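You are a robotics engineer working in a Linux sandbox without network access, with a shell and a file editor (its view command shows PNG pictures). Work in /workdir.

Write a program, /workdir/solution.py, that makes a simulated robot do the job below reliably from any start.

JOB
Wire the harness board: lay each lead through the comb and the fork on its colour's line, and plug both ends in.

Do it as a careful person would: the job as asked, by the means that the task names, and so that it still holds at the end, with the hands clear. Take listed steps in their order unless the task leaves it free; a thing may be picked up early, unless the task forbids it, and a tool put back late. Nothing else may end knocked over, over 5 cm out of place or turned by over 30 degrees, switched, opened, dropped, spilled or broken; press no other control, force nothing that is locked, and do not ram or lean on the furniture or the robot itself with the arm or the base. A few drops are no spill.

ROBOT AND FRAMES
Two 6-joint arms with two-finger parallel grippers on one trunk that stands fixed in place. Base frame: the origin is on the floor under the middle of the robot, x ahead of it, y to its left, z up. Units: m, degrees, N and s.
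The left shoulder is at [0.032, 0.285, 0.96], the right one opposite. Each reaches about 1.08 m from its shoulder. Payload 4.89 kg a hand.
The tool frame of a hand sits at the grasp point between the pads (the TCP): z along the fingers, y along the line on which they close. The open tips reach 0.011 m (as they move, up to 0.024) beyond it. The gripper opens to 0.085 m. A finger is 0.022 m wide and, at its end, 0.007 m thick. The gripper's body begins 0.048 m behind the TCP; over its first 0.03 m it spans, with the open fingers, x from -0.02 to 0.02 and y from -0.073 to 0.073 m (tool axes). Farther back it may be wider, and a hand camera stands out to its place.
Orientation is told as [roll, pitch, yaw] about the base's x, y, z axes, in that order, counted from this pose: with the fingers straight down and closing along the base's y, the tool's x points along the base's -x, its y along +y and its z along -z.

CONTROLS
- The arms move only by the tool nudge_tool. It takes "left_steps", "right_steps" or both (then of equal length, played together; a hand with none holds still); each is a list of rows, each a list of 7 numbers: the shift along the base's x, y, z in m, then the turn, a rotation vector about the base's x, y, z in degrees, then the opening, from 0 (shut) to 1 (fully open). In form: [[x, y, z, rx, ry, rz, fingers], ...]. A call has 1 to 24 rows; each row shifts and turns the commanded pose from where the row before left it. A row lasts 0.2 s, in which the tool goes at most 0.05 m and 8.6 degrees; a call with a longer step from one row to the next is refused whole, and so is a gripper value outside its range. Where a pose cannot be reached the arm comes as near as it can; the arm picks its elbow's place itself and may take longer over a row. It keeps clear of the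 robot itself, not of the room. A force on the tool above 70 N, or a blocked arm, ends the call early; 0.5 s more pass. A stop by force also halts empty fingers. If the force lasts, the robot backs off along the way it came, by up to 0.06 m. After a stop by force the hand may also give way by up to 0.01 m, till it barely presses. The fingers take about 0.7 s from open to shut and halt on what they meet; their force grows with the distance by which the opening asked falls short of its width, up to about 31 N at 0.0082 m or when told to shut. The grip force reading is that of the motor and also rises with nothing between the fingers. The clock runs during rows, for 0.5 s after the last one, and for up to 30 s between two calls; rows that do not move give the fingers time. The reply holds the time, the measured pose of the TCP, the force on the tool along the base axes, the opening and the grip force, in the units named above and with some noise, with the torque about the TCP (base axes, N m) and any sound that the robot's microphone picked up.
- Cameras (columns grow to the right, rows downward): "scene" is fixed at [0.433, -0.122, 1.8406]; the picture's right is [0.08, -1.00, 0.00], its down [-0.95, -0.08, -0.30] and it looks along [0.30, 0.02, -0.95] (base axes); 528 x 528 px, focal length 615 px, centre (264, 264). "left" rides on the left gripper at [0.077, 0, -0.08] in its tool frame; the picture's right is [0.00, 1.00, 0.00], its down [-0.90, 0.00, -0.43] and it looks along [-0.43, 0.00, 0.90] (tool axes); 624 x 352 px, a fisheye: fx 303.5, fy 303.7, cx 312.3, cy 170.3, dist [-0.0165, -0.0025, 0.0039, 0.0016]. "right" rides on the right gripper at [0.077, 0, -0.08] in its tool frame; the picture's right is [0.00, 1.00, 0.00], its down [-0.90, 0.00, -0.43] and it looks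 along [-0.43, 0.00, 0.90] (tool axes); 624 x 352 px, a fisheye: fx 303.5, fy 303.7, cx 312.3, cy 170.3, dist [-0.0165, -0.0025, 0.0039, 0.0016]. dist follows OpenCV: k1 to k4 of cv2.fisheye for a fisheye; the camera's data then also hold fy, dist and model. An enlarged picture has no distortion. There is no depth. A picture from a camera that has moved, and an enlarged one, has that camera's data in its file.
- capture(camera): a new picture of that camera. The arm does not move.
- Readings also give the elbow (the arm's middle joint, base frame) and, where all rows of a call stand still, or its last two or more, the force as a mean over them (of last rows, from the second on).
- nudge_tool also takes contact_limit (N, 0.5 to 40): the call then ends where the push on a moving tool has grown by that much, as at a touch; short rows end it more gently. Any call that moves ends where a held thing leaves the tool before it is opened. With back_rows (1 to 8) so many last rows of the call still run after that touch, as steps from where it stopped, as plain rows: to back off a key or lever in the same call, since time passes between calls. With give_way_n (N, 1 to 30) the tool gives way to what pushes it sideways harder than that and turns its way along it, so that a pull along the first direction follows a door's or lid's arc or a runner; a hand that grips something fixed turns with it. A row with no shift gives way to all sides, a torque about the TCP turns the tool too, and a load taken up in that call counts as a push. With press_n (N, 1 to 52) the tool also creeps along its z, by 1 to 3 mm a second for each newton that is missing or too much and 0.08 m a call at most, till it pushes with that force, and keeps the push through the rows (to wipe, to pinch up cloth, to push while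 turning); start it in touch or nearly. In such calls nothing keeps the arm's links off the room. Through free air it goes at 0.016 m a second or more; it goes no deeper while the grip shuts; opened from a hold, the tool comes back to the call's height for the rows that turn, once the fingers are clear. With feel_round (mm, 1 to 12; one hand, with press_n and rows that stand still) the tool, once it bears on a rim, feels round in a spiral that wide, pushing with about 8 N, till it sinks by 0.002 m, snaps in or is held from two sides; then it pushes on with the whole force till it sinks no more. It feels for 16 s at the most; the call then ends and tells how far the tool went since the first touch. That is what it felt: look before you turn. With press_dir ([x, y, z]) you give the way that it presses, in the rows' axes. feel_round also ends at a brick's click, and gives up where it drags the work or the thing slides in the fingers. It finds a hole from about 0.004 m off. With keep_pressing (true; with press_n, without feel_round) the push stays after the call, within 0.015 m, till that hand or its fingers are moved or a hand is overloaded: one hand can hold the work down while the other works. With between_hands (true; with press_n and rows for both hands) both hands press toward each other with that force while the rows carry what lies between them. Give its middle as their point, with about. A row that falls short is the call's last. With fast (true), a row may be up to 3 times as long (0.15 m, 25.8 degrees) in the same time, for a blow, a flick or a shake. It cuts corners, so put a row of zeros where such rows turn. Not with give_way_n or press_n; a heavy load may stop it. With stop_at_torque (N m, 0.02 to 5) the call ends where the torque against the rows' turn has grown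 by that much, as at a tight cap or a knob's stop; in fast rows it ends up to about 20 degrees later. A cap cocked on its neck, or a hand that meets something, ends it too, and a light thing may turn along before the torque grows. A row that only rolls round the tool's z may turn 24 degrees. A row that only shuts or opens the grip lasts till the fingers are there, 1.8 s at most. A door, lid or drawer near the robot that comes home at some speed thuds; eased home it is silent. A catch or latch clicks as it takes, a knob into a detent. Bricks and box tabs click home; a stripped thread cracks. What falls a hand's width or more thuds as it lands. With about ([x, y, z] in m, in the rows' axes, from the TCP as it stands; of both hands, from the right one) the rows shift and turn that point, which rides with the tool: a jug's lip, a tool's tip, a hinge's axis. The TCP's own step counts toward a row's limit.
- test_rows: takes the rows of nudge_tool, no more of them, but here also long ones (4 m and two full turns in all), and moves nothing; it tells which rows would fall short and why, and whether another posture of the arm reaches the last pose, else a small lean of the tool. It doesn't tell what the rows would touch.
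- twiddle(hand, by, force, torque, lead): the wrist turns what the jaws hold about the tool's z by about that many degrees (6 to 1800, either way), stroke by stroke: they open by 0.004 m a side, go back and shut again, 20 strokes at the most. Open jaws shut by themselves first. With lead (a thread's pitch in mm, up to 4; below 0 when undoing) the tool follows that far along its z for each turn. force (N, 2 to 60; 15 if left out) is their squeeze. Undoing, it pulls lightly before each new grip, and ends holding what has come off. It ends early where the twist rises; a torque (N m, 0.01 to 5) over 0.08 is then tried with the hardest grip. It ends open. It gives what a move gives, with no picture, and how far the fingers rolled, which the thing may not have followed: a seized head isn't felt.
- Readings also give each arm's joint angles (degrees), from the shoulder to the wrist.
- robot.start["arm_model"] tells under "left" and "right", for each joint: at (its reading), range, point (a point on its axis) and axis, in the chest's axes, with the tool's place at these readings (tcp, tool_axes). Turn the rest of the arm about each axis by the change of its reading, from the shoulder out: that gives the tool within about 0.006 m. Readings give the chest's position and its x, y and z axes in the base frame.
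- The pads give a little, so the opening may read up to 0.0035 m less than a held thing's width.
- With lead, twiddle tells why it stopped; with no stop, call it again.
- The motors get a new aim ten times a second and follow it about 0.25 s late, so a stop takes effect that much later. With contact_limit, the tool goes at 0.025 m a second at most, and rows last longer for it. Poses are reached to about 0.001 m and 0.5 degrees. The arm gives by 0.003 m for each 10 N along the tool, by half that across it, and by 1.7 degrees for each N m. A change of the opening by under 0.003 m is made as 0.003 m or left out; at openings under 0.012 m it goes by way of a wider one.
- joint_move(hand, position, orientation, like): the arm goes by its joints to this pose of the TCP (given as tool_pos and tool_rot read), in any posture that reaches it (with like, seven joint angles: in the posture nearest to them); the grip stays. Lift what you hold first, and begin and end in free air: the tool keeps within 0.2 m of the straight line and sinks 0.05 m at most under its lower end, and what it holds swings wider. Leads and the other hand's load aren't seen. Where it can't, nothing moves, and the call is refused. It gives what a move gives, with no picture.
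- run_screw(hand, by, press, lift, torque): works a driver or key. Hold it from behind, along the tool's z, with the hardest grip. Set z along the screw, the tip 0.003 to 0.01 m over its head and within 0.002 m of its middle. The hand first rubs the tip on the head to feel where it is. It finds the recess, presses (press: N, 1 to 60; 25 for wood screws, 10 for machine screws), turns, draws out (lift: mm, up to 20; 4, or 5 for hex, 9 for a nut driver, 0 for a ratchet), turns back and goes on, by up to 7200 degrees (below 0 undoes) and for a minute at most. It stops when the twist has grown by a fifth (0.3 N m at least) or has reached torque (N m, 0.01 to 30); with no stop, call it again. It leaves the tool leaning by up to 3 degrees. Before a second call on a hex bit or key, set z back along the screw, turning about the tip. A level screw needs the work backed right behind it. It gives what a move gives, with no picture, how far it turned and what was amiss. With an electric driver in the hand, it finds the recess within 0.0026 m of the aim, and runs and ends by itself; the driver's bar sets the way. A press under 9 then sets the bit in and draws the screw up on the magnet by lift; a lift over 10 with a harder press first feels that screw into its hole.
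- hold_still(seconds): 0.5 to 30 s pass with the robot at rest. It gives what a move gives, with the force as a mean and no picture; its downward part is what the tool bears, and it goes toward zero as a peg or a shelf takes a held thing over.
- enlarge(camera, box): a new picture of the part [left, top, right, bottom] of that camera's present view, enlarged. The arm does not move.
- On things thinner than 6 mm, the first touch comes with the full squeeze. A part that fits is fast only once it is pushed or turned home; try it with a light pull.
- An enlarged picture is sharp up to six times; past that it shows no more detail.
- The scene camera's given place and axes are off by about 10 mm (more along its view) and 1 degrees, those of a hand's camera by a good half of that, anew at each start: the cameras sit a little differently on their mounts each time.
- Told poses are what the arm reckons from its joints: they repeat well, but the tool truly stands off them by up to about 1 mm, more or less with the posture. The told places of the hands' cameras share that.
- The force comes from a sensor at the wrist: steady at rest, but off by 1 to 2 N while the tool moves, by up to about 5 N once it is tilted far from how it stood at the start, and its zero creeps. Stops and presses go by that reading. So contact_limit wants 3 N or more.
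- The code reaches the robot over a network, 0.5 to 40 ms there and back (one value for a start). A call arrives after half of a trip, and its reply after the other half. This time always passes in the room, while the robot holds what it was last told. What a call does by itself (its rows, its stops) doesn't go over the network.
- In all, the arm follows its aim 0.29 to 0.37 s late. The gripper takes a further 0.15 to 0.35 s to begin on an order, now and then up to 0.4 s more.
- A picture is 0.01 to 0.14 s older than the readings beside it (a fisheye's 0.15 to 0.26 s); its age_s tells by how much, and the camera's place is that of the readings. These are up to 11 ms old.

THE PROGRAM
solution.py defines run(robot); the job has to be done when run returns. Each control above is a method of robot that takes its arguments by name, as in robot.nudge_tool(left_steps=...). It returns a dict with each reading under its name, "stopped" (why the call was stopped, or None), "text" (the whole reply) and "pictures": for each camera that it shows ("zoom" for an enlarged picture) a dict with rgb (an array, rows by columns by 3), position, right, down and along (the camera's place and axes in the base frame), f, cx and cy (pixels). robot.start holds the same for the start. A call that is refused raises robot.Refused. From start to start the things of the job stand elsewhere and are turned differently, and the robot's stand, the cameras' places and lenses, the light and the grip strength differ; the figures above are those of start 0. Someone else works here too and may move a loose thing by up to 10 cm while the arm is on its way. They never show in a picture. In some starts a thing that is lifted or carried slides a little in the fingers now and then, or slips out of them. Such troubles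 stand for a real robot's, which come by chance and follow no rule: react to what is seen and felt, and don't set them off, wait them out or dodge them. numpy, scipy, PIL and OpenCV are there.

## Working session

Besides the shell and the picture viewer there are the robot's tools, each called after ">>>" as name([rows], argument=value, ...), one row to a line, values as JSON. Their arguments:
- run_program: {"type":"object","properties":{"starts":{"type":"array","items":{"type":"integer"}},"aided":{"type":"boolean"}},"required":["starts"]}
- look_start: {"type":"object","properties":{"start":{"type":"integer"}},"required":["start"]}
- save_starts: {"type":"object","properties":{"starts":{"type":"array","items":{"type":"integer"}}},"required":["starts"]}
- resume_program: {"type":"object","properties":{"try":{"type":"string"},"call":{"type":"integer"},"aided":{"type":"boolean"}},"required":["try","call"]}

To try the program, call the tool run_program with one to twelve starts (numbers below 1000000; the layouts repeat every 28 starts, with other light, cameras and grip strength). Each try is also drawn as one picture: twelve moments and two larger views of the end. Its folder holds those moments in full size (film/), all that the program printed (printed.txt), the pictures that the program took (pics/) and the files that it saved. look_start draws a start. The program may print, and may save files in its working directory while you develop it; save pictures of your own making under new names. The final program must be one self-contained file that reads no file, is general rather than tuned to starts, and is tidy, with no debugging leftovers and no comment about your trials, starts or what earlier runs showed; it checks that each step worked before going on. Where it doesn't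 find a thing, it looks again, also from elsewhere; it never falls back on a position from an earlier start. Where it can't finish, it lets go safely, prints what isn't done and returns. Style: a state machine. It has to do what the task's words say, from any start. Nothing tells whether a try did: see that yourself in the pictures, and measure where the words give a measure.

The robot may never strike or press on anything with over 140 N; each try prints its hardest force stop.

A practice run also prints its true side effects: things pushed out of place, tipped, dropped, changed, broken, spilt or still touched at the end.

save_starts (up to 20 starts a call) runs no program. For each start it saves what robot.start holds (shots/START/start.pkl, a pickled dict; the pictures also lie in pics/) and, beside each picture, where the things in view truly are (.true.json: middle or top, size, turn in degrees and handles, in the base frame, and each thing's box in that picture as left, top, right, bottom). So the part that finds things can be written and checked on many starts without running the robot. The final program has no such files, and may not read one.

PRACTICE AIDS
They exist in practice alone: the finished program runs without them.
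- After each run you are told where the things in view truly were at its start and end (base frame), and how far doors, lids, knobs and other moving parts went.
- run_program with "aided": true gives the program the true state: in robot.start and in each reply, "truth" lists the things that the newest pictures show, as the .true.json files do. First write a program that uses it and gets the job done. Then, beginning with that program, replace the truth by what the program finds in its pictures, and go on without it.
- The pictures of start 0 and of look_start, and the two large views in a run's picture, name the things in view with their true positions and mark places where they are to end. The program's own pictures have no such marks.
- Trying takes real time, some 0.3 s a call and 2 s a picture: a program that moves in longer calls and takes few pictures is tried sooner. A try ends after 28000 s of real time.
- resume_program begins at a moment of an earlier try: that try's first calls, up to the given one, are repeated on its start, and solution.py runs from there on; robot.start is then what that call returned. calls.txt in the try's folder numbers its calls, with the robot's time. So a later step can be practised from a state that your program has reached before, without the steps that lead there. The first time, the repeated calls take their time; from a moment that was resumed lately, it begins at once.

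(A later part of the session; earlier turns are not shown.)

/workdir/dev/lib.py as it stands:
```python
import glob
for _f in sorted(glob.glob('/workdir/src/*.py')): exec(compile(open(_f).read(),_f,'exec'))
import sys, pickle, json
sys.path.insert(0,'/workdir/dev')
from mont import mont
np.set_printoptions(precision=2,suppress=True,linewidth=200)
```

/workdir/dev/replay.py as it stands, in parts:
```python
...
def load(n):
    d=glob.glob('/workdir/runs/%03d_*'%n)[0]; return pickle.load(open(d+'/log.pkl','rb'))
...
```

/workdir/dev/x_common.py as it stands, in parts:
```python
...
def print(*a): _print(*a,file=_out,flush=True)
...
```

```bash
cd /workdir && cat src/c_rig.py src/d_bench.py
```

```text
# --------------------------------------------------------------------------
# The robot, addressed in the board frame
# --------------------------------------------------------------------------

HANDS = ("left", "right")
SIDE = {"left": 1, "right": -1}
FINGERS_DOWN = np.diag([-1.0, 1.0, -1.0])
CAMERA_MOUNT = Pose((0.077, 0.0, -0.08))
CAMERA_LOOK = unit(np.array([-0.43, 0.0, 0.90]))
FINGER_SECTIONS = np.array([(0, 11, 7), (4.5, 7.5, 13.5), (10, 11, 7), (16, 7.5, 13.5), (23, 11, 7), (32, 15, 14),
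                            (38, 15, 30), (50, 15, 39), (62, 18, 48), (78, 20, 58)]) * MM
CAMERA_SECTIONS = np.array([(96, 60, 78), (107, 60, 92), (135, 72, 105)]) * MM
MAX_YAW = 135.0
ROW_SHIFT, ROW_TURN, ROWS_PER_CALL = 0.046, 8.0, 24


class Trouble(Exception):
    """A step did not work out."""


def attitude(yaw, lean=(0.0, 0.0, 0.0)):
    """Tool axes: fingers down, turned by yaw, then leaned by a level rotation vector."""
    return turn(lean) @ turn(yaw * EZ) @ FINGERS_DOWN


def yaw_and_lean(R):
    axis = np.cross(-EZ, R[:, 2])
    lean = unit(axis) * math.degrees(math.atan2(length(axis), -R[2, 2]))
    return bearing((turn(-lean) @ R @ FINGERS_DOWN)[:, 0]), lean


def between(a, b, share):
    """A tool pose part way from a to b; the wrist never turns through its back."""
    (yaw_a, lean_a), (yaw_b, lean_b) = yaw_and_lean(a.R), yaw_and_lean(b.R)
    return Pose(a.p + share * (b.p - a.p),
                attitude(yaw_a + share * (yaw_b - yaw_a), lean_a + share * (lean_b - lean_a)))


def looking_at(point, distance, R):
    """The tool pose with these axes whose camera has the point in its middle."""
    return Pose(point - R @ (CAMERA_MOUNT.p + distance * CAMERA_LOOK), R)


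def outline(rise, xs, ys):
    """Points round a section of the hand, at a height over the fingertips (tool frame)."""
    middle = np.array([np.mean(xs), np.mean(ys), FINGERTIP - MM - rise])
    return along_polyline(rectangle(middle, np.ptp(xs) / 2 * EX, np.ptp(ys) / 2 * EY), 2.5 * MM + rise / 12)[0]


def finger_points(gap):
    """Points on each of the two fingers at this opening."""
    return [np.vstack([outline(rise, (-half, half), (side * gap / 2, side * (gap / 2 + thickness)))
                       for rise, half, thickness in FINGER_SECTIONS]) for side in (-1, 1)]


def hand_points(gap):
    camera = [outline(rise, (near, far), mm(-17, 17)) for rise, near, far in CAMERA_SECTIONS]
    return np.vstack(finger_points(gap) + camera)


class Arm:
    """Link lengths of one arm, taken from the robot's model of it."""

    def __init__(self, model, chest):
        points, axes = np.array(model["point"]), np.array(model["axis"])
        tool_z = np.array(model["tool_axes"])[2]
        wrist = points[6] + tool_z * ((points[5] - points[6]) @ tool_z)
        self.shoulder = chest + points[0]
        self.tool = length(np.array(model["tcp"]) - wrist)
        self.offset = (wrist - points[0]) @ axes[1]
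        self.wrist_link = abs((wrist - points[5]) @ axes[5])
        self.span = sum(length(np.cross(points[i] - points[j], axes[1])) for i, j in ((3, 1), (4, 3)))

    def slack(self, tool):
        """How much farther the arm could stretch than this pose (base frame) needs."""
        wrist = tool.p - self.tool * tool.R[:, 2] - self.shoulder
        heading = math.radians(bearing(wrist)) - math.asin(np.clip(self.offset / length(wrist[:2]), -1, 1))
        across = np.array([-math.sin(heading), math.cos(heading), 0.0])
        link = unit(np.cross(tool.R[:, 2], across))
        return self.span - length(wrist - self.offset * across - self.wrist_link * link)


class Rig:
    """Moves the hands and takes calibrated views."""

    def __init__(self, robot):
        self.robot, self.reading = robot, robot.start
        self.heard = ""
        self.board = Pose()
        self.scene_error = Pose()
        self.mount_error = {hand: Pose() for hand in HANDS}
        self.aim = {hand: self.told(hand) for hand in HANDS}
        self.opening = {hand: 1.0 for hand in HANDS}
        chest = np.array(robot.start["chest position"])
        self.arms = {hand: Arm(robot.start["arm_model"][hand], chest) for hand in HANDS}
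        self.lens = dict(robot.start["pictures"])
        self.lens_on_tool = {hand: self.told(hand).inv() @ told_camera(self.lens[hand]) for hand in HANDS}

    def told(self, hand):
        R = Rotation.from_euler("xyz", self.reading[hand + "_tool_rot"], degrees=True).as_matrix()
        return Pose(self.reading[hand + "_tool_pos"], R @ FINGERS_DOWN)

    def tool(self, hand):
        return self.board.inv() @ self.told(hand)

    def goal(self, hand):
        """Where the hand was last told to be."""
        return self.board.inv() @ self.aim[hand]

    def gap(self, hand):
        return self.reading[hand + "_finger_gap"]

    def force(self, hand):
        return np.array(self.reading[hand + "_wrist_force"]) @ self.board.R

    def slack(self, hand, tool):
        return self.arms[hand].slack(self.board @ tool)

    def within_reach(self, hand, tool, pivot=None):
        """The pose, leaned about the pivot as little as the arm's length needs."""
        pivot = tool.p if pivot is None else pivot
        outward = unit(level(pivot - self.board.inv()(self.arms[hand].shoulder)))
        for angle in range(0, 56, 2):
            leaned = Pose(pivot, turn(angle * np.cross(outward, EZ))) @ tool.shifted(-pivot)
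            if self.slack(hand, leaned) > 12 * MM:
                return leaned
        raise Trouble(f"a place is out of the {hand} hand's reach")

    def move(self, paths, gaps=None, step=ROW_SHIFT, settle=0, **options):
        """Takes each hand through its list of poses, in step with the other.

        Gives the reason why the robot stopped early, or None.
        """
        for hand, gap in (gaps or {}).items():
            self.opening[hand] = min(1.0, gap / FULL_GAP)
        poses = {hand: [self.aim[hand]] for hand in paths}
        for targets in zip(*paths.values()):
            legs = {hand: (poses[hand][-1], self.board @ target) for hand, target in zip(paths, targets)}
            count = max(self._row_count(a, b, step) for a, b in legs.values())
            for hand, (a, b) in legs.items():
                poses[hand] += [between(a, b, (i + 1) / count) for i in range(count)]
        for hand in paths:
            poses[hand] += [poses[hand][-1]] * settle
        self.heard = ""
        for first in range(0, len(next(iter(poses.values()))) - 1, ROWS_PER_CALL):
            stopped = self._play({hand: poses[hand][first:first + ROWS_PER_CALL + 1] for hand in paths}, options)
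            if stopped:
                return stopped
        return None

    @staticmethod
    def _row_count(a, b, step):
        (yaw_a, lean_a), (yaw_b, lean_b) = yaw_and_lean(a.R), yaw_and_lean(b.R)
        swing = math.hypot(yaw_b - yaw_a, length(lean_b - lean_a)) + 0.3 * length(lean_b - lean_a)
        return max(1, math.ceil(length(b.p - a.p) / step), math.ceil(swing / ROW_TURN))

    def _play(self, poses, options):
        rows = {hand + "_steps": [[*map(float, b.p - a.p), *map(float, turn_vector(b.R @ a.R.T)), self.opening[hand]]
                                  for a, b in zip(path[:-1], path[1:])] for hand, path in poses.items()}
        self.reading = self.robot.nudge_tool(**rows, **options)
        self.heard += str(self.reading.get("heard") or "")
        stopped = self.reading["stopped"]
        for hand, path in poses.items():
            told = self.told(hand)
            aim = self._nearest(path, told) if stopped else path[-1]
            if length(told.p - aim.p) > 15 * MM or length(turn_vector(told.R @ aim.R.T)) > 4:
                aim, stopped = told, stopped or f"the {hand} hand fell short"
            self.aim[hand] = aim
        return stopped

    @staticmethod
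    def _nearest(path, pose):
        """The place on a path that lies nearest to the pose."""
        places = []
        for a, b in zip(path[:-1], path[1:]):
            share = (pose.p - a.p) @ (b.p - a.p) / max(length(b.p - a.p) ** 2, 1e-12)
            places.append(between(a, b, float(np.clip(share, 0, 1))))
        return min(places, key=lambda place: length(place.p - pose.p) + MM * length(turn_vector(place.R @ pose.R.T)))

    def go(self, hand, *poses, gap=None, **options):
        return self.move({hand: list(poses)}, None if gap is None else {hand: gap}, **options)

    def grip(self, hands, gap):
        self.move({hand: [self.goal(hand)] for hand in hands}, {hand: gap for hand in hands})

    def _camera(self, name, told):
        if name == "scene":
            return self.board.inv() @ self.scene_error @ told
        mount = self.told(name) @ CAMERA_MOUNT
        return self.board.inv() @ mount @ self.mount_error[name] @ mount.inv() @ told

    def enlarge(self, name, point, width):
        """A view that shows about this width around the point."""
        lens = self.lens[name]
        told = told_camera(lens) if name == "scene" else self.told(name) @ self.lens_on_tool[name]
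        local = self._camera(name, told).inv()(point)
        rows, columns = lens["rgb"].shape[:2]
        half = min(lens["f"] * width / length(local) / 2, rows / 2 if name == "scene" else 0.4 * rows)
        middle = np.clip(project(lens, local), half, np.array([columns, rows]) - half)
        box = [int(round(value)) for value in (*(middle - half), *(middle + half))]
        picture = self.robot.enlarge(camera=name, box=box)["pictures"]["zoom"]
        fingers = None if name == "scene" else [self.tool(name)(finger) for finger in finger_points(self.gap(name))]
        return View(picture, self._camera(name, told_camera(picture)), fingers)


# --------------------------------------------------------------------------
# What lies on the bench, and where a hand has room
# --------------------------------------------------------------------------

PLUG_CORNERS = np.vstack([BODY_CORNERS, NOSE_CORNERS, BOOT_CORNERS])
PLUG_FOOTPRINT = np.array(list(itertools.product(mm(*range(-11, 12, 2)), mm(*range(-24, 25, 2)), [0.0])))


def find_card(plan):
    """The cells of the plan that the chart covers: a large white area beside the board."""
    beside = plan.seen & np.any(np.abs(plan.points[..., :2]) > BOARD_HALF + 8 * MM, axis=-1)
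    grey = plan.rgb.min(axis=-1)
    on_board = plan.seen & (ground_z(plan.points) == 0)
    near = beside & np.all(np.abs(plan.points[..., :2]) < BOARD_HALF + 70 * MM, axis=-1)
    if not (on_board.any() and near.any()):
        return np.zeros(grey.shape, bool)
    white = beside & (grey > (np.median(grey[on_board]) + np.median(grey[near])) / 2)
    count, labels = cv2.connectedComponents(morph(morph(white, cv2.MORPH_CLOSE, 4), cv2.MORPH_OPEN, 12).astype(np.uint8))
    card = np.zeros(grey.shape, np.uint8)
    for label in range(1, count):
        cells = np.argwhere(labels == label)
        if len(cells) > 3000 and plan.points[tuple(cells.T)][:, 0].min() > BOARD_HALF[0]:
            cv2.fillConvexPoly(card, cv2.convexHull(cells[:, ::-1].astype(np.int32)), 1)
    return card > 0


class Bench:
    """The loose plugs and cords, and the height of everything, from a set of views."""

    def __init__(self, views, seated):
        self.plan = plan = Plan(views, *BENCH_AREA, BODY_HALF[2])
        self.card = find_card(plan)
        plan.masks &= ~self.card
        self.seated = [line.seat(end) for line in LINES for end in seated[line]]
        self.cords = {}
        self.plugs = {line: self._loose_plugs(line, seated[line]) for line in LINES}

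    def _loose_plugs(self, line, seated):
        """The plugs of this lead that are in no socket, from left to right; none unless all are seen."""
        found = [(score, plug) for score, plug in self.plan.plugs(line.channel)
                 if all(length(level(plug.p - seat.p)) > 15 * MM for seat in self.seated)][:4]
        found += [(math.inf, line.seat(end)) for end in seated]
        pairs = [(a, b) for a, b in itertools.combinations(found, 2)
                 if length(a[1](BOOT_END) - b[1](BOOT_END)) < line.cord_length + 25 * MM]
        if seated:
            return [a[1] for a, b in pairs if a[0] < math.inf == b[0]][:1] if len(seated) == 1 else []
        best, plugs = -math.inf, []
        for (score_a, a), (score_b, b) in pairs[:3]:
            cord = self.plan.trace(line.channel, a(1.15 * BOOT_END), b(1.15 * BOOT_END))
            merit = score_a + score_b + 8 * self.plan.at(self.plan.masks[line.channel], cord[None]).mean()
            if merit > best:
                best, plugs, self.cords[line] = merit, [a, b], cord
        return sorted(plugs, key=lambda plug: -plug.p[1])

    def burden(self, line):
        """How much of the other loose leads lies on this one's cord."""
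        cord, burden = self.cords.get(line), 0.0
        for other, its_cord in self.cords.items():
            if other is line or cord is None:
                continue
            covered = self.plan.at(self.plan.masks[other.channel], cord[None])[0] > 0.5
            runs, count = ndimage.label(ndimage.binary_dilation(covered, iterations=5))
            for run in range(1, count + 1):
                middle = cord[runs == run].mean(axis=0)
                if min(length(level(plug.p - middle)) for plug in self.plugs[other]) < 28 * MM:
                    burden += 0.3
                elif np.linalg.norm(level(its_cord - middle), axis=1).min() < 8 * MM:
                    burden += 1.0
        return burden

    def relief(self, line, others):
        """The heights round a plug of this lead; others are that lead's further plugs."""
        return Relief(self, line, others + self.seated
                      + [plug for other in LINES if other is not line for plug in self.plugs[other]])


class Relief:
    """A height map of the bench, a little widened, for one plug to be handled in."""

    def __init__(self, bench, line, plugs):
        self.plan = plan = bench.plan
        self.ground = ground_z(plan.points).astype(np.float32)
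        height = self.ground.copy()
        for other in LINES:
            if other is not line:
                printed = np.zeros(height.shape, np.uint8)
                cv2.polylines(printed, [np.round(plan.cells(other.printed)).astype(np.int32)], False, 1, 11)
                cords = plan.masks[other.channel] & (printed == 0)
                height[cords] = self.ground[cords] + 2 * CORD_RADIUS
        solids = [box_corners(*block) for block in BLOCKS]
        solids += [pin + box_corners(mm(-2.5, -2.5, 0), (PIN_RADIUS, PIN_RADIUS, PIN_HEIGHT)) for pin in PINS]
        solids += [plug(part) for plug in plugs for part in (BODY_CORNERS * 1.15, NOSE_CORNERS, BOOT_CORNERS, CORD_STUB)]
        for corners in sorted(solids, key=lambda corners: corners[:, 2].max()):
            cv2.fillConvexPoly(height, cv2.convexHull(np.round(plan.cells(corners)).astype(np.int32)),
                               float(corners[:, 2].max()))
        depth = cv2.distanceTransform(bench.card.astype(np.uint8), cv2.DIST_L2, 3) * plan.cell
        self.height = cv2.dilate(np.maximum(height, TABLE_Z + 4 * depth), disc(1))

    def _under(self, image, points):
        column, row = np.round(self.plan.cells(points)).astype(int).T
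        return image[np.clip(row, 0, image.shape[0] - 1), np.clip(column, 0, image.shape[1] - 1)]

    def clearance(self, points):
        """How far the lowest of these points is above what lies under it."""
        return float((points[:, 2] - self._under(self.height, points)).min())

    def bare(self, plug):
        """Whether the plug would rest on plain ground that has been seen."""
        points = plug(PLUG_FOOTPRINT)
        return bool(np.all(self._under(self.height, points) < ground_z(plug.p) + 0.1 * MM)
                    and np.all(self._under(self.ground, points) > ground_z(plug.p) - 0.1 * MM)
                    and np.all(self._under(self.plan.seen, points)))
```

```bash
cd /workdir && cat dev/x_common.py dev/rec.py dev/x5.py dev/pics.py dev/t3.py; ls dev runs
```

```text
GRIP = Pose(mm(-3, 0, 19.5), [[0, -1, 0], [-1, 0, 0], [0, 0, -1]])
def park(rig):
    rig.move({h:[rig.board.inv()@Pose((0.38,0.5*SIDE[h],1.05),attitude(60*SIDE[h]))] for h in HANDS},settle=1)
def calibrate(rig):
    park(rig)
    pic=rig.robot.capture(camera='scene')['pictures']['scene']; rig.board=find_board(pic)
    sv=View(pic,rig.board.inv()@told_camera(pic)); print('scene',six(rig.board),acquire(sv,1.15))
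    shots=[]
    tg={'left':mm(0,215,10),'right':mm(0,-225,10)}
    for yaw,lean,dist in [(90,(0,0,0),.32),(90,(-28,0,0),.27),(10,(0,-25,0),.25),(-50,(0,-5,0),.26)]:
        rig.move({h:[looking_at(tg[h],dist,attitude(yaw*SIDE[h],np.array(lean)*(SIDE[h],1,1)))] for h in HANDS},settle=2)
        for h in HANDS:
            v=rig.enlarge(h,tg[h],0.3); c0=v.camera; n=acquire(v,dist); print(h,n,six(c0.inv()@v.camera))
            M=rig.told(h)@CAMERA_MOUNT
            if n>60: shots.append((h,M,v.camera@told_camera(v.picture).inv()@M))
        rig.board,me,worst=solve_mounts(rig.board,shots); rig.mount_error.update(me)
        print(six(rig.board),[six(m) for m in me.values()],worst)
    rig.scene_error=rig.board@sv.camera@told_camera(pic).inv()
    return sv
def save_state(rig): _pk.dump((rig.board.six(),{h:m.six() for h,m in rig.mount_error.items()},rig.scene_error.six(),{h:m.six() for h,m in rig.lens_on_tool.items()},{k:rig.robot.start[k] for k in('pictures','arm_model')}),open('/workdir/dev/state.pkl','wb'))
def spot(rig,hand,line,guess):
    v=rig.enlarge(hand,guess.p,0.08)
    pl=Plan(v,guess.p-0.06,guess.p+0.06,.007,0.5*MM).plugs(line.channel)
    P,share=fit_plug(v,line.channel,pl[0][1],spread(mm(5,5,1),(4,4,10)),mm(3,2,1,.5,.4)); print('spot',hand,six(guess),six(P),share)
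    return P
def inhand(rig,hand,line,held,width=0.06):
    T=rig.tool(hand); v=rig.enlarge(hand,(T@held)((0,0.01,0)),width)
    P,share=fit_plug(v,line.channel,T@held,spread(mm(.7,4,4),(10,.4,.4)),mm(3,2,1,.5,.3),T); H=T.inv()@P
    print('inhand',hand,six(GRIP.inv()@H),round(share,2),rig.gap(hand)); return H,v
def resumed(robot,name='state'):
    b,m,e,l,st=_pk.load(open('/workdir/dev/%s.pkl'%name,'rb'))
    robot.start={**robot.start,**st}
    rig=Rig(robot); rig.board=Pose.of(b); rig.mount_error={h:Pose.of(v) for h,v in m.items()}; rig.scene_error=Pose.of(e); rig.lens_on_tool={h:Pose.of(v) for h,v in l.items()}
    for h in HANDS: rig.opening[h]=0 if rig.reading[h+'_grip_force']>10 else min(1,rig.gap(h)/FULL_GAP)
    return rig
def say(rig,h,tag=''): print(tag,h,'n',rig.robot.n,'tool',rig.tool(h).p*1e3,'F',rig.force(h),'gap',rig.gap(h),(rig.reading['stopped'] or '')[:60],rig.reading.get('heard'))
_out=open('out.txt','w'); _print=print
def print(*a): _print(*a,file=_out,flush=True)
def run(robot):
    robot=Rec(robot)
    try: main(robot)
    finally: robot.dump()
def insert(rig,hand,line,end,held):
    seat=line.seat(end); d=seat.R[:,1]; pre=seat.shifted(-.016*d)
    H,v=inhand(rig,hand,line,held,.075); c0=v.camera; plug=c0.inv()@rig.tool(hand)@H
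    n=align_view(v,mm(2.4,1.5,.8,.5),spread(1.5*MM,.1)); print(n,six(c0.inv()@v.camera)); P=v.camera@plug; print('err',six(seat.inv()@P))
    T=seat@P.inv()@rig.tool(hand)
    rig.go(hand,T.shifted(-.013*d),settle=2); say(rig,hand,'pre')
    rig.go(hand,T.shifted(.015*d),step=.002,contact_limit=28); say(rig,hand,'push'); print('depth',(rig.tool(hand).p-T.p)@d*1e3)
    inhand(rig,hand,line,H)
    rig.go(hand,T.shifted(-.002*d),settle=3); say(rig,hand,'pull'); print('depth',(rig.tool(hand).p-T.p)@d*1e3)
    rig.go(hand,T,settle=2); say(rig,hand,'rest')
    rig.grip(hand,.028); rig.go(hand,rig.goal(hand).shifted(.02*EZ),settle=2); rig.enlarge(hand,seat.p,.08)
    rig.go(hand,rig.goal(hand).shifted(.08*EZ))

def boot(p,yaw,pitch): return Pose(p,turn(yaw*EZ)@turn(pitch*EX))@Pose(.023*EY)
def snap(rig,tag=''):
    a=rig.capture('left').rgb; b=rig.enlarge('scene',np.zeros(3),.66).rgb
    b=b[b.shape[0]//2-130:b.shape[0]//2+130]; b=cv2.resize(b,(624,int(624*b.shape[0]/b.shape[1])))
    im=np.vstack([a[:215],b])[...,::-1].copy(); cv2.putText(im,'%s n%d'%(tag,rig.robot.n),(4,20),0,.7,(255,0,255),2); cv2.imwrite('s%03d.png'%rig.robot.n,im)


import pickle as _pk
class Rec:
    def __init__(s, robot):
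        s._r=robot; s.start=robot.start; s.Refused=robot.Refused; s.log=[('start',{},robot.start)]; s.n=0
    def __getattr__(s, name):
        f=getattr(s._r,name)
        def g(**kw):
            r=f(**kw); s.n+=1
            s.log.append((name,kw,r)); return r
        return g
    def dump(s): _pk.dump(s.log,open('log.pkl','wb'))
def brief(r):
    return {k:v for k,v in r.items() if k not in('pictures','text','truth') and not any(w in k for w in('elbow','joint','chest'))}
np.set_printoptions(precision=2,suppress=True,linewidth=200)
def six(P): return P.six()*[1e3,1e3,1e3,1,1,1]
def nip(rig,hand,line,guess,shift,yaw,theta,dyaw=0):
    def at(P):
        P=Pose(P.p,turn((bearing(P.R[:,1])-90)*EZ)); ax=P.R[:,1]*np.sign(P.R[1,1])
        R=attitude(bearing(ax)-90,-ax*theta); n=-R[:,2]; t=np.radians(abs(theta))
        sup=max(4.45,6*np.sin(t)+4*np.cos(t))*MM
        corner=P.p+.007*EZ-np.sign(theta)*np.cross(ax,EZ)*min(.006,abs(theta)*.0004)
        tip=corner-n*((corner-P.p)@n-sup)
        return Pose(tip+n*.0228,R)
    T=at(guess); n=-T.R[:,2]; print('slack',rig.slack(hand,T),rig.slack(hand,T.shifted(.05*EZ)))
    rig.go(hand,T.shifted(.15*EZ),T.shifted(.06*EZ),gap=.032,settle=2)
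    try: P=spot(rig,hand,line,guess)
    except IndexError: P=guess
    T=at(P); T=T.shifted(shift*0 if theta else unit(shift)*.004)
    rig.go(hand,T.shifted(.007*n)); s=rig.go(hand,T.shifted(-.003*n),step=.002,contact_limit=3); say(rig,hand,'touch'); print((rig.tool(hand).p-T.p)@n*1e3)
    rig.enlarge(hand,P.p,.1)
    rig.grip(hand,0); say(rig,hand,'shut'); G=rig.goal(hand)
    rig.go(hand,G.shifted(.02*EZ),G.shifted(.02*EZ+shift),step=.015,settle=2); say(rig,hand,'moved')
    rig.enlarge(hand,P.p+shift+.02*EZ,.1)
    rig.go(hand,G.shifted(shift+.001*EZ),step=.01); rig.grip(hand,.034)
    rig.go(hand,rig.goal(hand).shifted(.06*EZ),settle=2)
    try: spot(rig,hand,line,P.shifted(shift))
    except IndexError: print('lost')
    rig.go(hand,rig.goal(hand).shifted(.1*EZ))
def main(robot):
    rig=resumed(robot,'state13')
    def G(x,y,yaw): return Pose(rig.board.inv()(np.array([x,y,.747])),turn(yaw*EZ))
    nip(rig,'right',LINES[3],G(.674,-.225,-179),mm(-25,0,0),0,0)
    nip(rig,'left',LINES[2],G(.883,.262,-1),mm(28,0,0),0,0)
    nip(rig,'right',LINES[1],G(1.003,-.118,-136),mm(-30,-30,0),0,28)
    nip(rig,'left',LINES[3],G(.666,.264,1),mm(-15,0,0),0,15)
import sys, glob
sys.path.insert(0,'/workdir/dev')
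from mont import mont
import cv2
d=glob.glob('/workdir/runs/%03d_*'%int(sys.argv[1]))[0]; cols=int(sys.argv[2]); w=int(sys.argv[3]) or None
fs=sorted(f for f in glob.glob(d+'/pics/*.png') if '/000_' not in f)
sel=eval('fs['+sys.argv[4]+']') if ':' in sys.argv[4] else [fs[int(i)] for i in sys.argv[4].split(',')]
ims=[]
for f in sel:
    im=cv2.imread(f); cv2.putText(im,'%d %s'%(fs.index(f),f.split('/')[-1][:-4]),(4,22),0,.8,(255,0,255),2); ims.append(im)
cv2.imwrite('/workdir/view/a.png',mont(ims,cols,w)); print(len(fs))
from lib import *
import glob
def bench_of(d):
    log=pickle.load(open(d+'/log.pkl','rb')); b,m,e=pickle.load(open(d+'/state.pkl','rb'))[:3]
    b,e=Pose.of(b),Pose.of(e)
    vs=[View(p,b.inv()@e@told_camera(p)) for p in [log[i][2]['pictures']['zoom'] for i in range(-6,0)]]
    return Bench(vs,{l:[] for l in LINES})
def draw_bench(B):
    im=B.plan.rgb[...,::-1].copy(); c,_=cv2.findContours(B.card.astype(np.uint8),0,1); cv2.drawContours(im,c,-1,(255,0,255),2)
    for l in LINES:
        for p in B.plugs[l]: cv2.arrowedLine(im,*[tuple(int(v) for v in B.plan.cells(p(q))) for q in((0,0,0),(0,.05,0))],(255,255,0),2)
        if l in B.cords: cv2.polylines(im,[B.plan.cells(B.cords[l]).astype(np.int32)],False,(255,255,255),1)
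    return im[::-1,::-1].copy()
if __name__=='__main__':
    import time
    ims=[]
    for s in (2,3,5,9,13):
        t=time.time(); B=bench_of('/workdir/runs/009_start%d'%s)
        print(s,round(time.time()-t,1),[[round(sc,1) for sc,_ in B.plan.plugs(l.channel)] for l in LINES],[B.burden(l) for l in LINES]); ims.append(draw_bench(B))
    cv2.imwrite('/workdir/view/a.png',mont(ims,2,900))
dev:
ba0.pkl
ba0.py
ba1.pkl
ba1.py
base.py
boards.pkl
e1.py
e2.py
e3.py
lib.py
mont.py
ov.py
pics.py
rec.py
replay.py
show.py
snaps.py
state.pkl
state13.pkl
state3.pkl
t1.py
t2.py
t3.py
x1.py
x2.py
x3.py
x4.py
x5.py
x_common.py

runs:
003_start0
004_start0
005_start0
006_start0
007_start0
008_start0
009_start13
009_start15
009_start2
009_start3
009_start5
009_start9
010_start13
011_start13
012_start13
013_start13
014_start13
```

```bash
cd /workdir && cat dev/x3.py dev/x4.py dev/x2.py dev/lib.py dev/mont.py dev/snaps.py dev/replay.py; cat runs/008_start0/out.txt | head -80; nproc; free -g
```

```text
def main(robot):
    rig=resumed(robot); line=LINES[3]
    H=inhand(rig,'right',line,GRIP)[0]
    rig.go('left',looking_at(mm(0,30,-55),.36,attitude(0,(0,-25,0))).shifted(.03*EY),settle=2)
    def to(p,yaw,pitch,tag,**k):
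        rig.go('right',boot(p,yaw,pitch)@H.inv(),settle=3,**k); say(rig,'right',tag); snap(rig,tag)
    a=line.seat('junction')((0,-.023,0))*(1,1,0); u=unit(line.comb-a); yaw=bearing(u)-90
    to(a+u*.405+.19*EZ,yaw,25,'taut')
    to(a+u*.35+.19*EZ,yaw,35,'sag')
    w=unit(line.fork-line.comb); yaw2=bearing(w)-90
    to(line.comb+w*.2+.19*EZ,yaw2,35,'swing',step=.02)
    to(line.comb+w*.25+.12*EZ,yaw2,25,'lower',step=.02)
    to(line.comb+w*.275+.06*EZ,yaw2,10,'lower2',step=.02)
    pre=line.seat('holder').shifted(.024*EY); b=pre((0,-.023,0))
    to(b+mm(-30,-20,15),180,5,'back',step=.02)
    to(b,180,0,'pre',step=.02)
    insert(rig,'right',line,'holder',H); snap(rig,'end')
def main(robot):
    rig=Rig(robot); sv=calibrate(rig)
    _pk.dump((rig.board.six(),{h:m.six() for h,m in rig.mount_error.items()},rig.scene_error.six(),{h:m.six() for h,m in rig.lens_on_tool.items()},{k:rig.robot.start[k] for k in('pictures','arm_model')}),open('state.pkl','wb'))
    park(rig)
    for x in (.2,-.1):
        for y in (.4,0,-.4): rig.enlarge('scene',np.array([x,y,0]),.42)
def insert(rig,hand,line,end,held):
    seat=line.seat(end); d=seat.R[:,1]; pre=seat.shifted(-.016*d)
    H,v=inhand(rig,hand,line,held,.075); c0=v.camera; plug=c0.inv()@rig.tool(hand)@H
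    n=align_view(v,mm(2.4,1.5,.8,.5),spread(1.5*MM,.1)); print(n,six(c0.inv()@v.camera)); P=v.camera@plug; print('err',six(seat.inv()@P))
    T=seat@P.inv()@rig.tool(hand)
    rig.go(hand,T.shifted(-.013*d),settle=2); say(rig,hand,'pre')
    rig.go(hand,T.shifted(.015*d),step=.002,contact_limit=28); say(rig,hand,'push'); print(rig.reading['text']); print('depth',(rig.tool(hand).p-T.p)@d*1e3)
    inhand(rig,hand,line,H)
    rig.go(hand,T.shifted(-.002*d),settle=3); say(rig,hand,'pull'); print('depth',(rig.tool(hand).p-T.p)@d*1e3)
    rig.go(hand,T,settle=2); say(rig,hand,'rest')
    rig.grip(hand,.028); rig.go(hand,rig.goal(hand).shifted(.02*EZ),settle=2); rig.enlarge(hand,seat.p,.08)
    rig.go(hand,rig.goal(hand).shifted(.08*EZ))
def main(robot):
    rig=resumed(robot); line=LINES[3]
    held={h:inhand(rig,h,line,GRIP)[0] for h in HANDS}
    seat=line.seat('junction'); pre=seat.shifted(-.024*EY)
    B=Pose(mm(10,-135,250),turn(180*EZ)@turn(25*EX))
    print(rig.move({'left':[(pre@held['left'].inv()).shifted(.1*EZ),pre@held['left'].inv()],'right':[(B@held['right'].inv()).shifted(.03*EZ),B@held['right'].inv()]},settle=2))
    insert(rig,'left',line,'junction',held['left'])
    rig.go('left',looking_at(mm(-27,40,20),.26,attitude(90,(-25,0,0))),settle=2)
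    rig.capture('left'); rig.enlarge('scene',np.zeros(3),.7)
    a=seat((0,-.023,0)); u=unit((line.comb-a)*(1,1,0)); yaw=bearing(u)-90
    for dist,z,pitch in [(.39,.20,25),(.41,.14,20),(.42,.10,15),(.425,.075,10)]:
        P=Pose(a*(1,1,0)+u*dist+z*EZ,turn(yaw*EZ)@turn(pitch*EX))@Pose(.023*EY)
        rig.go('right',P@held['right'].inv(),settle=3); say(rig,'right',dist)
        rig.capture('left'); rig.capture('right'); rig.enlarge('scene',np.zeros(3),.7)
import glob
for _f in sorted(glob.glob('/workdir/src/*.py')): exec(compile(open(_f).read(),_f,'exec'))
import sys, pickle, json
sys.path.insert(0,'/workdir/dev')
from mont import mont
np.set_printoptions(precision=2,suppress=True,linewidth=200)
import sys, cv2, numpy as np
def mont(ims, cols=3, w=None):
    ims=[cv2.imread(f) if isinstance(f,str) else f for f in ims]
    if w: ims=[cv2.resize(i,(w,int(i.shape[0]*w/i.shape[1])),interpolation=cv2.INTER_AREA) for i in ims]
    W=max(i.shape[1] for i in ims); rows=[]
    for k in range(0,len(ims),cols):
        g=ims[k:k+cols]; H=max(i.shape[0] for i in g)
        row=np.zeros((H,W*cols,3),np.uint8)
        for j,i in enumerate(g): row[:i.shape[0],j*W:j*W+i.shape[1]]=i
        rows.append(row)
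    return np.vstack(rows)
if __name__=='__main__':
    out=sys.argv[1]; cols=int(sys.argv[2]); w=int(sys.argv[3]) or None
    cv2.imwrite(out,mont(sys.argv[4:],cols,w))
import sys, glob
sys.path.insert(0,'/workdir/dev')
from mont import mont
import cv2
d=glob.glob('/workdir/runs/%03d_*'%int(sys.argv[1]))[0]; cols=int(sys.argv[2]); w=int(sys.argv[3]) or None
fs=sorted(glob.glob(d+'/s[0-9]*.png')); n=len(fs)
if len(sys.argv)>4: fs=eval('fs['+sys.argv[4]+']') if ':' in sys.argv[4] else [fs[int(i)] for i in sys.argv[4].split(',')]
cv2.imwrite('/workdir/view/a.png',mont([cv2.imread(f) for f in fs],cols,w)); print(n)
from lib import *
import glob
def load(n):
    d=glob.glob('/workdir/runs/%03d_*'%n)[0]; return pickle.load(open(d+'/log.pkl','rb'))
class Fake:
    def __init__(s,start): s.start=start
def rig_of(log):
    rig=Rig(Fake(log[0][2])); b,m,e=pickle.load(open('/workdir/dev/state.pkl','rb'))[:3]
    rig.board=Pose.of(b); rig.mount_error={h:Pose.of(v) for h,v in m.items()}; rig.scene_error=Pose.of(e); return rig
def views(log,rig):
    out=[]
    for name,kw,r in log[1:]:
        if 'clock' in r: rig.reading=r
        if name in('capture','enlarge'):
            p=list(r['pictures'].values())[0]; c=kw['camera']; out.append((c,View(p,rig._camera(c,told_camera(p))),rig.reading))
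    return out
def six(P): return P.six()*[1e3,1e3,1e3,1,1,1]
def draw(im,px,col,s=1,o=(0,0)):
    for p in px: cv2.circle(im,(int((p[0]-o[0]+.5)*s*8-4),int((p[1]-o[1]+.5)*s*8-4)),8,col,-1,cv2.LINE_AA,3)
2
               total        used        free      shared  buff/cache   available
Mem:               3           0           3           0           0           3
Swap:              0           0           0cat: runs/008_start0/out.txt: No such file or directory
```

View /workdir/start0/pics/000_scene.png

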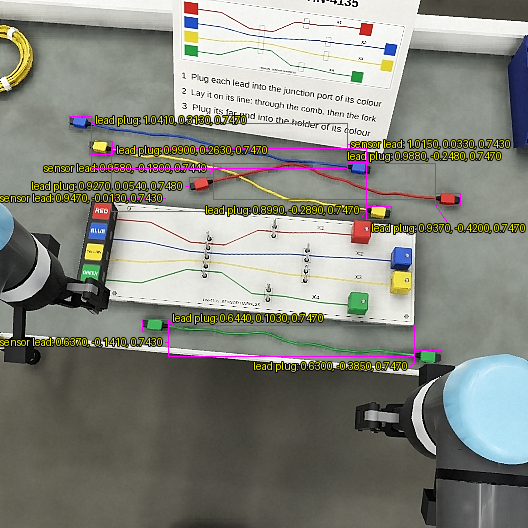

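```bash
cd /workdir && ls shots | head -30 | tr '\n' ' '; ls shots/0 shots/0/pics; python3 - <<'E'
import json
d=json.load(open('/workdir/shots/0/pics/000_scene.true.json'))
print(json.dumps(d)[:2500])
E
```

```text
0 1 10 11 12 13 14 15 16 17 18 19 2 20 21 22 23 24 25 26 27 28 29 3 4 5 6 7 8 9 shots/0:
pics
start.pkl

shots/0/pics:
000_left.json
000_left.png
000_left.true.json
000_right.json
000_right.png
000_right.true.json
000_scene.json
000_scene.png
000_scene.true.json
{"time_s": 0.0, "things": [{"name": "sensor lead", "centre": [0.958, -0.18, 0.744], "corners": [[0.937, -0.399, 0.747], [0.935, 0.034, 0.748], [0.935, 0.034, 0.748], [0.937, -0.399, 0.747]], "top_z": 0.748, "box": [213, 163, 435, 199]}, {"name": "lead plug", "centre": [0.927, 0.054, 0.748], "size": [0.018, 0.014, 0.046], "yaw": 20.0, "tilt": 88, "foot_top_z": [0.74, 0.755], "box": [189, 177, 213, 191]}, {"name": "lead plug", "centre": [0.937, -0.42, 0.747], "size": [0.018, 0.014, 0.046], "yaw": 179.0, "tilt": 90, "foot_top_z": [0.74, 0.754], "box": [435, 193, 460, 205]}, {"name": "sensor lead", "centre": [1.015, 0.033, 0.743], "corners": [[1.039, 0.293, 0.747], [1.039, 0.293, 0.747], [0.99, -0.227, 0.747], [0.99, -0.227, 0.747]], "top_z": 0.747, "box": [91, 123, 347, 168]}, {"name": "lead plug", "centre": [1.041, 0.313, 0.747], "size": [0.018, 0.014, 0.046], "yaw": -5.0, "tilt": 90, "foot_top_z": [0.74, 0.754], "box": [69, 116, 91, 129]}, {"name": "lead plug", "centre": [0.988, -0.248, 0.747], "size": [0.018, 0.014, 0.046], "yaw": 175.0, "tilt": 90, "foot_top_z": [0.74, 0.754], "box": [347, 162, 371, 175]}, {"name": "sensor lead", "centre": [0.947, -0.013, 0.743], "corners": [[0.987, 0.243, 0.747], [0.987, 0.243, 0.747], [0.901, -0.268, 0.747], [0.901, -0.268, 0.747]], "top_z": 0.747, "box": [111, 148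, 366, 211]}, {"name": "lead plug", "centre": [0.99, 0.263, 0.747], "size": [0.018, 0.014, 0.046], "yaw": -8.0, "tilt": 90, "foot_top_z": [0.74, 0.754], "box": [89, 141, 112, 154]}, {"name": "lead plug", "centre": [0.899, -0.289, 0.747], "size": [0.018, 0.014, 0.046], "yaw": 174.0, "tilt": 90, "foot_top_z": [0.74, 0.754], "box": [366, 206, 391, 219]}, {"name": "sensor lead", "centre": [0.637, -0.141, 0.743], "corners": [[0.643, 0.082, 0.747], [0.643, 0.082, 0.747], [0.63, -0.364, 0.747], [0.63, -0.364, 0.747]], "top_z": 0.747, "box": [168, 325, 414, 356]}, {"name": "lead plug", "centre": [0.644, 0.103, 0.747], "size": [0.018, 0.014, 0.046], "yaw": -2.0, "tilt": 90, "foot_top_z": [0.74, 0.754], "box": [142, 319, 168, 331]}, {"name": "lead plug", "centre": [0.63, -0.385, 0.747], "size": [0.018, 0.014, 0.046], "yaw": 178.0, "tilt": 90, "foot_top_z": [0.74, 0.754], "box": [414, 350, 441, 363]}]}
```

```bash
cd /workdir && python3 - <<'E'
import json,pickle,numpy as np
try:
    B=pickle.load(open('dev/boards.pkl','rb')); print(type(B), list(B.items())[:2] if isinstance(B,dict) else B[:2])
except Exception as e: print(e)
for s in range(28):
    d=json.load(open(f'/workdir/shots/{s}/pics/000_scene.true.json'))
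    P=[t for t in d['things'] if t['name']=='lead plug']
    print(s,' '.join('(%d,%d,%d,%d%s)'%(t['centre'][0]*1000,t['centre'][1]*1000,t['centre'][2]*1000-747,t['yaw'],'' if t['tilt']>=88 else ' t%d'%t['tilt']) for t in P))
E
```

```text
<class 'dict'> [(0, array([ 0.77815902, -0.04996826, -0.02790654])), (1, array([ 0.77824253, -0.04937213, -0.04290449]))]
0 (927,54,1,20) (937,-420,0,179) (1041,313,0,-5) (988,-248,0,175) (990,263,0,-8) (899,-289,0,174) (644,103,0,-2) (630,-385,0,178)
1 (950,216,0,0) (944,-271,0,-171) (905,321,0,8) (984,-237,0,-175) (918,127,0,0) (915,-437,0,180) (638,172,0,1) (648,-317,0,-179)
2 (943,194,0,0) (943,-295,0,180) (1020,342,0,-4) (980,-220,0,176) (976,284,0,-3) (886,-263,0,-179) (669,127,0,0) (672,-362,0,-180)
3 (1082,236,0,-10) (979,-231,0,-176) (1008,214,0,-7) (1016,-342,0,162) (953,200,0,2) (973,-364,0,-178) (724,123,0,-1) (713,-366,0,179)
4 (1020,280,0,-8) (954,-204,0,172) (988,191,0,-7) (917,-369,0,173) (917,377,0,-2) (893,-187,0,178) (653,284,0,-3) (631,-205,0,177)
5 (942,171,0,0) (944,-318,0,-180) (980,225,0,5) (1028,-335,1,178 t85) (878,333,0,4) (918,-230,0,-176) (653,298,0,0) (651,-191,0,180)
6 (993,244,0,0) (993,-245,0,180) (1047,229,0,-6) (994,-331,0,167) (941,260,0,1) (954,-304,0,-179) (717,224,0,-1) (707,-265,0,179)
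7 (993,194,0,0) (980,-295,0,174) (1018,116,0,-3) (993,-448,0,177) (955,250,0,0) (958,-314,0,-180) (708,175,0,-3) (686,-313,0,177)
8 (943,194,0,0) (943,-295,0,180) (998,264,0,2) (1018,-299,0,-178) (886,257,0,0) (887,-307,0,-180) (670,177,0,-3) (645,-311,0,177)
9 (993,194,0,0) (993,-294,0,180) (1083,158,0,-4) (1043,-405,0,176) (939,180,0,3) (974,-383,0,-177) (675,179,0,1) (680,-310,0,-179)
10 (983,204,0,1) (1079,-272,0,179) (1022,196,0,4) (1047,-366,0,-178) (938,394,0,3) (967,-169,0,-177) (705,196,0,-1) (696,-293,0,179)
11 (941,281,0,1) (948,-208,0,-179) (972,360,0,3) (999,-203,0,-177) (884,279,0,0) (888,-285,0,-180) (647,265,0,0) (647,-224,0,180)
12 (943,194,0,0) (943,-295,0,180) (979,232,0,0) (979,-332,0,180) (909,196,0,-3) (882,-367,0,177) (635,308,0,3) (665,-180,0,-177)
13 (943,245,0,0) (943,-244,0,180) (860,402,0,16) (1002,-118,0,-136) (883,262,2,-1) (899,-302,0,-178) (666,264,0,1) (674,-225,0,-179)
14 (943,244,0,0) (943,-245,0,180) (953,403,0,1) (964,-161,0,-179) (917,322,0,-3) (885,-241,0,177) (630,207,0,1) (643,-282,0,-179)
15 (944,284,0,0) (946,-205,0,-180) (992,291,0,-3) (963,-272,0,177) (916,186,0,-8) (871,-376,0,168) (638,349,0,4) (671,-139,0,-176)
16 (928,132,0,4) (873,-348,0,175) (978,255,0,-1) (964,-309,0,179) (900,351,0,0) (896,-211,0,177) (640,252,0,2) (656,-237,0,-178)
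17 (945,233,0,0) (945,-256,0,-180) (887,159,0,2) (927,-403,0,-175) (892,396,0,3) (922,-168,0,-178) (640,183,0,2) (660,-305,0,-178)
18 (944,122,0,0) (943,-367,0,180) (1002,128,0,0) (1006,-436,0,-180) (893,129,0,-1) (885,-435,0,179) (670,213,0,-3) (645,-275,0,177)
19 (958,193,0,-6) (943,-296,0,180) (1004,323,0,-1) (992,-240,0,179) (948,267,0,-8) (906,-295,0,176) (668,180,0,0) (666,-309,0,180)
20 (943,344,0,0) (943,-145,0,180) (982,448,0,1) (991,-116,0,-179) (882,440,0,2) (906,-123,0,-178) (667,289,0,-5) (628,-198,0,175)
21 (1033,116,0,-35) (954,-350,0,-171) (878,344,0,-1) (990,-202,0,-155) (917,316,0,-3) (891,-245,0,178) (652,192,0,-3) (631,-296,0,177)
22 (961,161,0,1) (942,-325,0,-176) (925,341,0,0) (1065,-182,0,-138) (890,195,0,11) (982,-358,0,-173) (674,276,0,0) (666,-213,0,179)
23 (948,141,0,2) (965,-348,0,-178) (966,290,0,1) (976,-274,0,-179) (911,209,0,0) (911,-355,0,180) (631,271,0,0) (633,-218,0,-180)
24 (993,194,0,0) (993,-294,0,180) (1075,199,0,-3) (1044,-364,0,177) (955,158,0,0) (960,-406,0,-180) (707,195,0,-1) (702,-294,0,179)
25 (942,82,0,-10) (996,-400,0,-179) (1034,158,0,2) (929,-382,0,179) (990,236,0,-3) (966,-325,0,-179) (715,298,0,0) (717,-191,0,-180)
26 (1033,396,0,-10) (931,-81,0,169) (962,421,0,6) (1081,-127,0,-168) (915,336,0,-1) (905,-228,0,179) (637,253,0,3) (665,-235,0,-177)
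27 (943,244,0,0) (943,-245,0,180) (991,349,0,1) (1002,-215,0,-179) (886,220,0,4) (928,-342,0,-176) (674,338,0,-5) (632,-149,0,175)
```

```bash
cd /workdir && df -h . | tail -1; du -sh runs; ls runs/008_start0 runs/008_start0/pics | head -50; head -c 1500 runs/008_start0/calls.txt; python3 - <<'E'
import pickle,cv2,glob
log=pickle.load(open('/workdir/runs/008_start0/log.pkl','rb'))
for i,(n,k,r) in enumerate(log):
    if r.get('pictures'): print(i,n,{c:p['rgb'].shape for c,p in r['pictures'].items()})
print([k for k in log[-1][2]]); print(log[-1][2]['text'][:600])
print([ (r['stopped'],r.get('heard')) for n,k,r in log if r.get('stopped')])
E
```

```text
/dev/vda        252G  2.0G   80G   3% /
472M	runs
runs/008_start0:
calls.txt
film
film.png
log.pkl
pics
printed.txt
s005.png
s008.png
s011.png
s014.png
s017.png
s020.png
s023.png
s035.png
solution.py

runs/008_start0/pics:
043_zoom.json
043_zoom.png
047_left.json
047_left.png
048_zoom.json
048_zoom.png
050_left.json
050_left.png
051_zoom.json
051_zoom.png
054_left.json
054_left.png
055_zoom.json
055_zoom.png
057_left.json
057_left.png
058_zoom.json
058_zoom.png
060_left.json
060_left.png
061_zoom.json
061_zoom.png
064_left.json
064_left.png
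065_zoom.json
065_zoom.png
067_left.json
067_left.png
068_zoom.json
068_zoom.png
069_zoom.json
069_zoom.png
1 2.7 s nudge_tool
2 2.8 s capture
3 6.7 s nudge_tool
4 6.7 s enlarge
5 6.8 s enlarge
6 9.0 s nudge_tool
7 9.0 s enlarge
8 9.2 s enlarge
9 13.0 s nudge_tool
10 13.0 s enlarge
11 13.2 s enlarge
12 16.2 s nudge_tool
13 16.2 s enlarge
14 16.3 s enlarge
15 21.6 s nudge_tool
16 21.6 s enlarge
17 21.7 s enlarge
18 23.4 s nudge_tool
19 25.0 s nudge_tool
20 27.1 s nudge_tool
21 27.1 s enlarge
22 27.2 s enlarge
23 30.2 s nudge_tool
24 30.3 s enlarge
25 31.7 s nudge_tool
26 35.3 s nudge_tool
27 35.3 s enlarge
28 36.9 s nudge_tool
29 38.2 s nudge_tool
30 39.5 s nudge_tool
31 40.9 s nudge_tool
32 40.9 s enlarge
33 42.0 s nudge_tool
34 42.1 s enlarge
35 45.9 s nudge_tool
36 47.6 s nudge_tool
37 47.6 s capture
38 47.7 s enlarge
39 49.5 s nudge_tool
40 49.5 s capture
41 49.5 s enlarge
42 52.1 s nudge_tool
43 52.1 s capture
44 52.2 s enlarge
45 54.5 s nudge_tool
46 54.6 s capture
47 54.6 s enlarge
48 56.8 s nudge_tool
49 56.8 s capture
50 56.9 s enlarge
51 58.8 s nudge_tool
52 58.8 s capture
53 58.9 s enlarge
54 60.6 s nudge_tool
55 60.7 s capture
56 60.7 s enlarge
57 60.8 s enlarge
58 62.2 s nudge_tool
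59 65.7 s nudge_tool
60 65.8 s enlarge
61 67.3 s nudge_tool
62 68.6 s nudge_tool
63 70.0 s nudge_tool
64 71.3 s nudge_tool
65 71.3 s enlarge
66 72.5 s nudge_tool
67 72.5 s capture
68 72.6 s enlarge
1 enlarge {'zoom': (624, 624, 3)}
4 capture {'left': (352, 624, 3)}
5 enlarge {'zoom': (528, 528, 3)}
7 capture {'left': (352, 624, 3)}
8 enlarge {'zoom': (528, 528, 3)}
10 capture {'left': (352, 624, 3)}
11 enlarge {'zoom': (528, 528, 3)}
13 capture {'left': (352, 624, 3)}
14 enlarge {'zoom': (528, 528, 3)}
16 capture {'left': (352, 624, 3)}
17 enlarge {'zoom': (528, 528, 3)}
19 capture {'left': (352, 624, 3)}
20 enlarge {'zoom': (528, 528, 3)}
22 capture {'left': (352, 624, 3)}
23 enlarge {'zoom': (528, 528, 3)}
24 enlarge {'zoom': (624, 624, 3)}
27 enlarge {'zoom': (624, 624, 3)}
32 enlarge {'zoom': (624, 624, 3)}
34 capture {'left': (352, 624, 3)}
35 enlarge {'zoom': (528, 528, 3)}
['stopped', 'text', '1.48 times; it has an f, cx and cy of its own', 'pictures']
1.48 times; it has an f, cx and cy of its own
[("stopped in row 15 (right hand): the force on the tool changed by as much as was asked; the commanded pose now lies on the row's line, as far along as the tool got", 'snap')]
```

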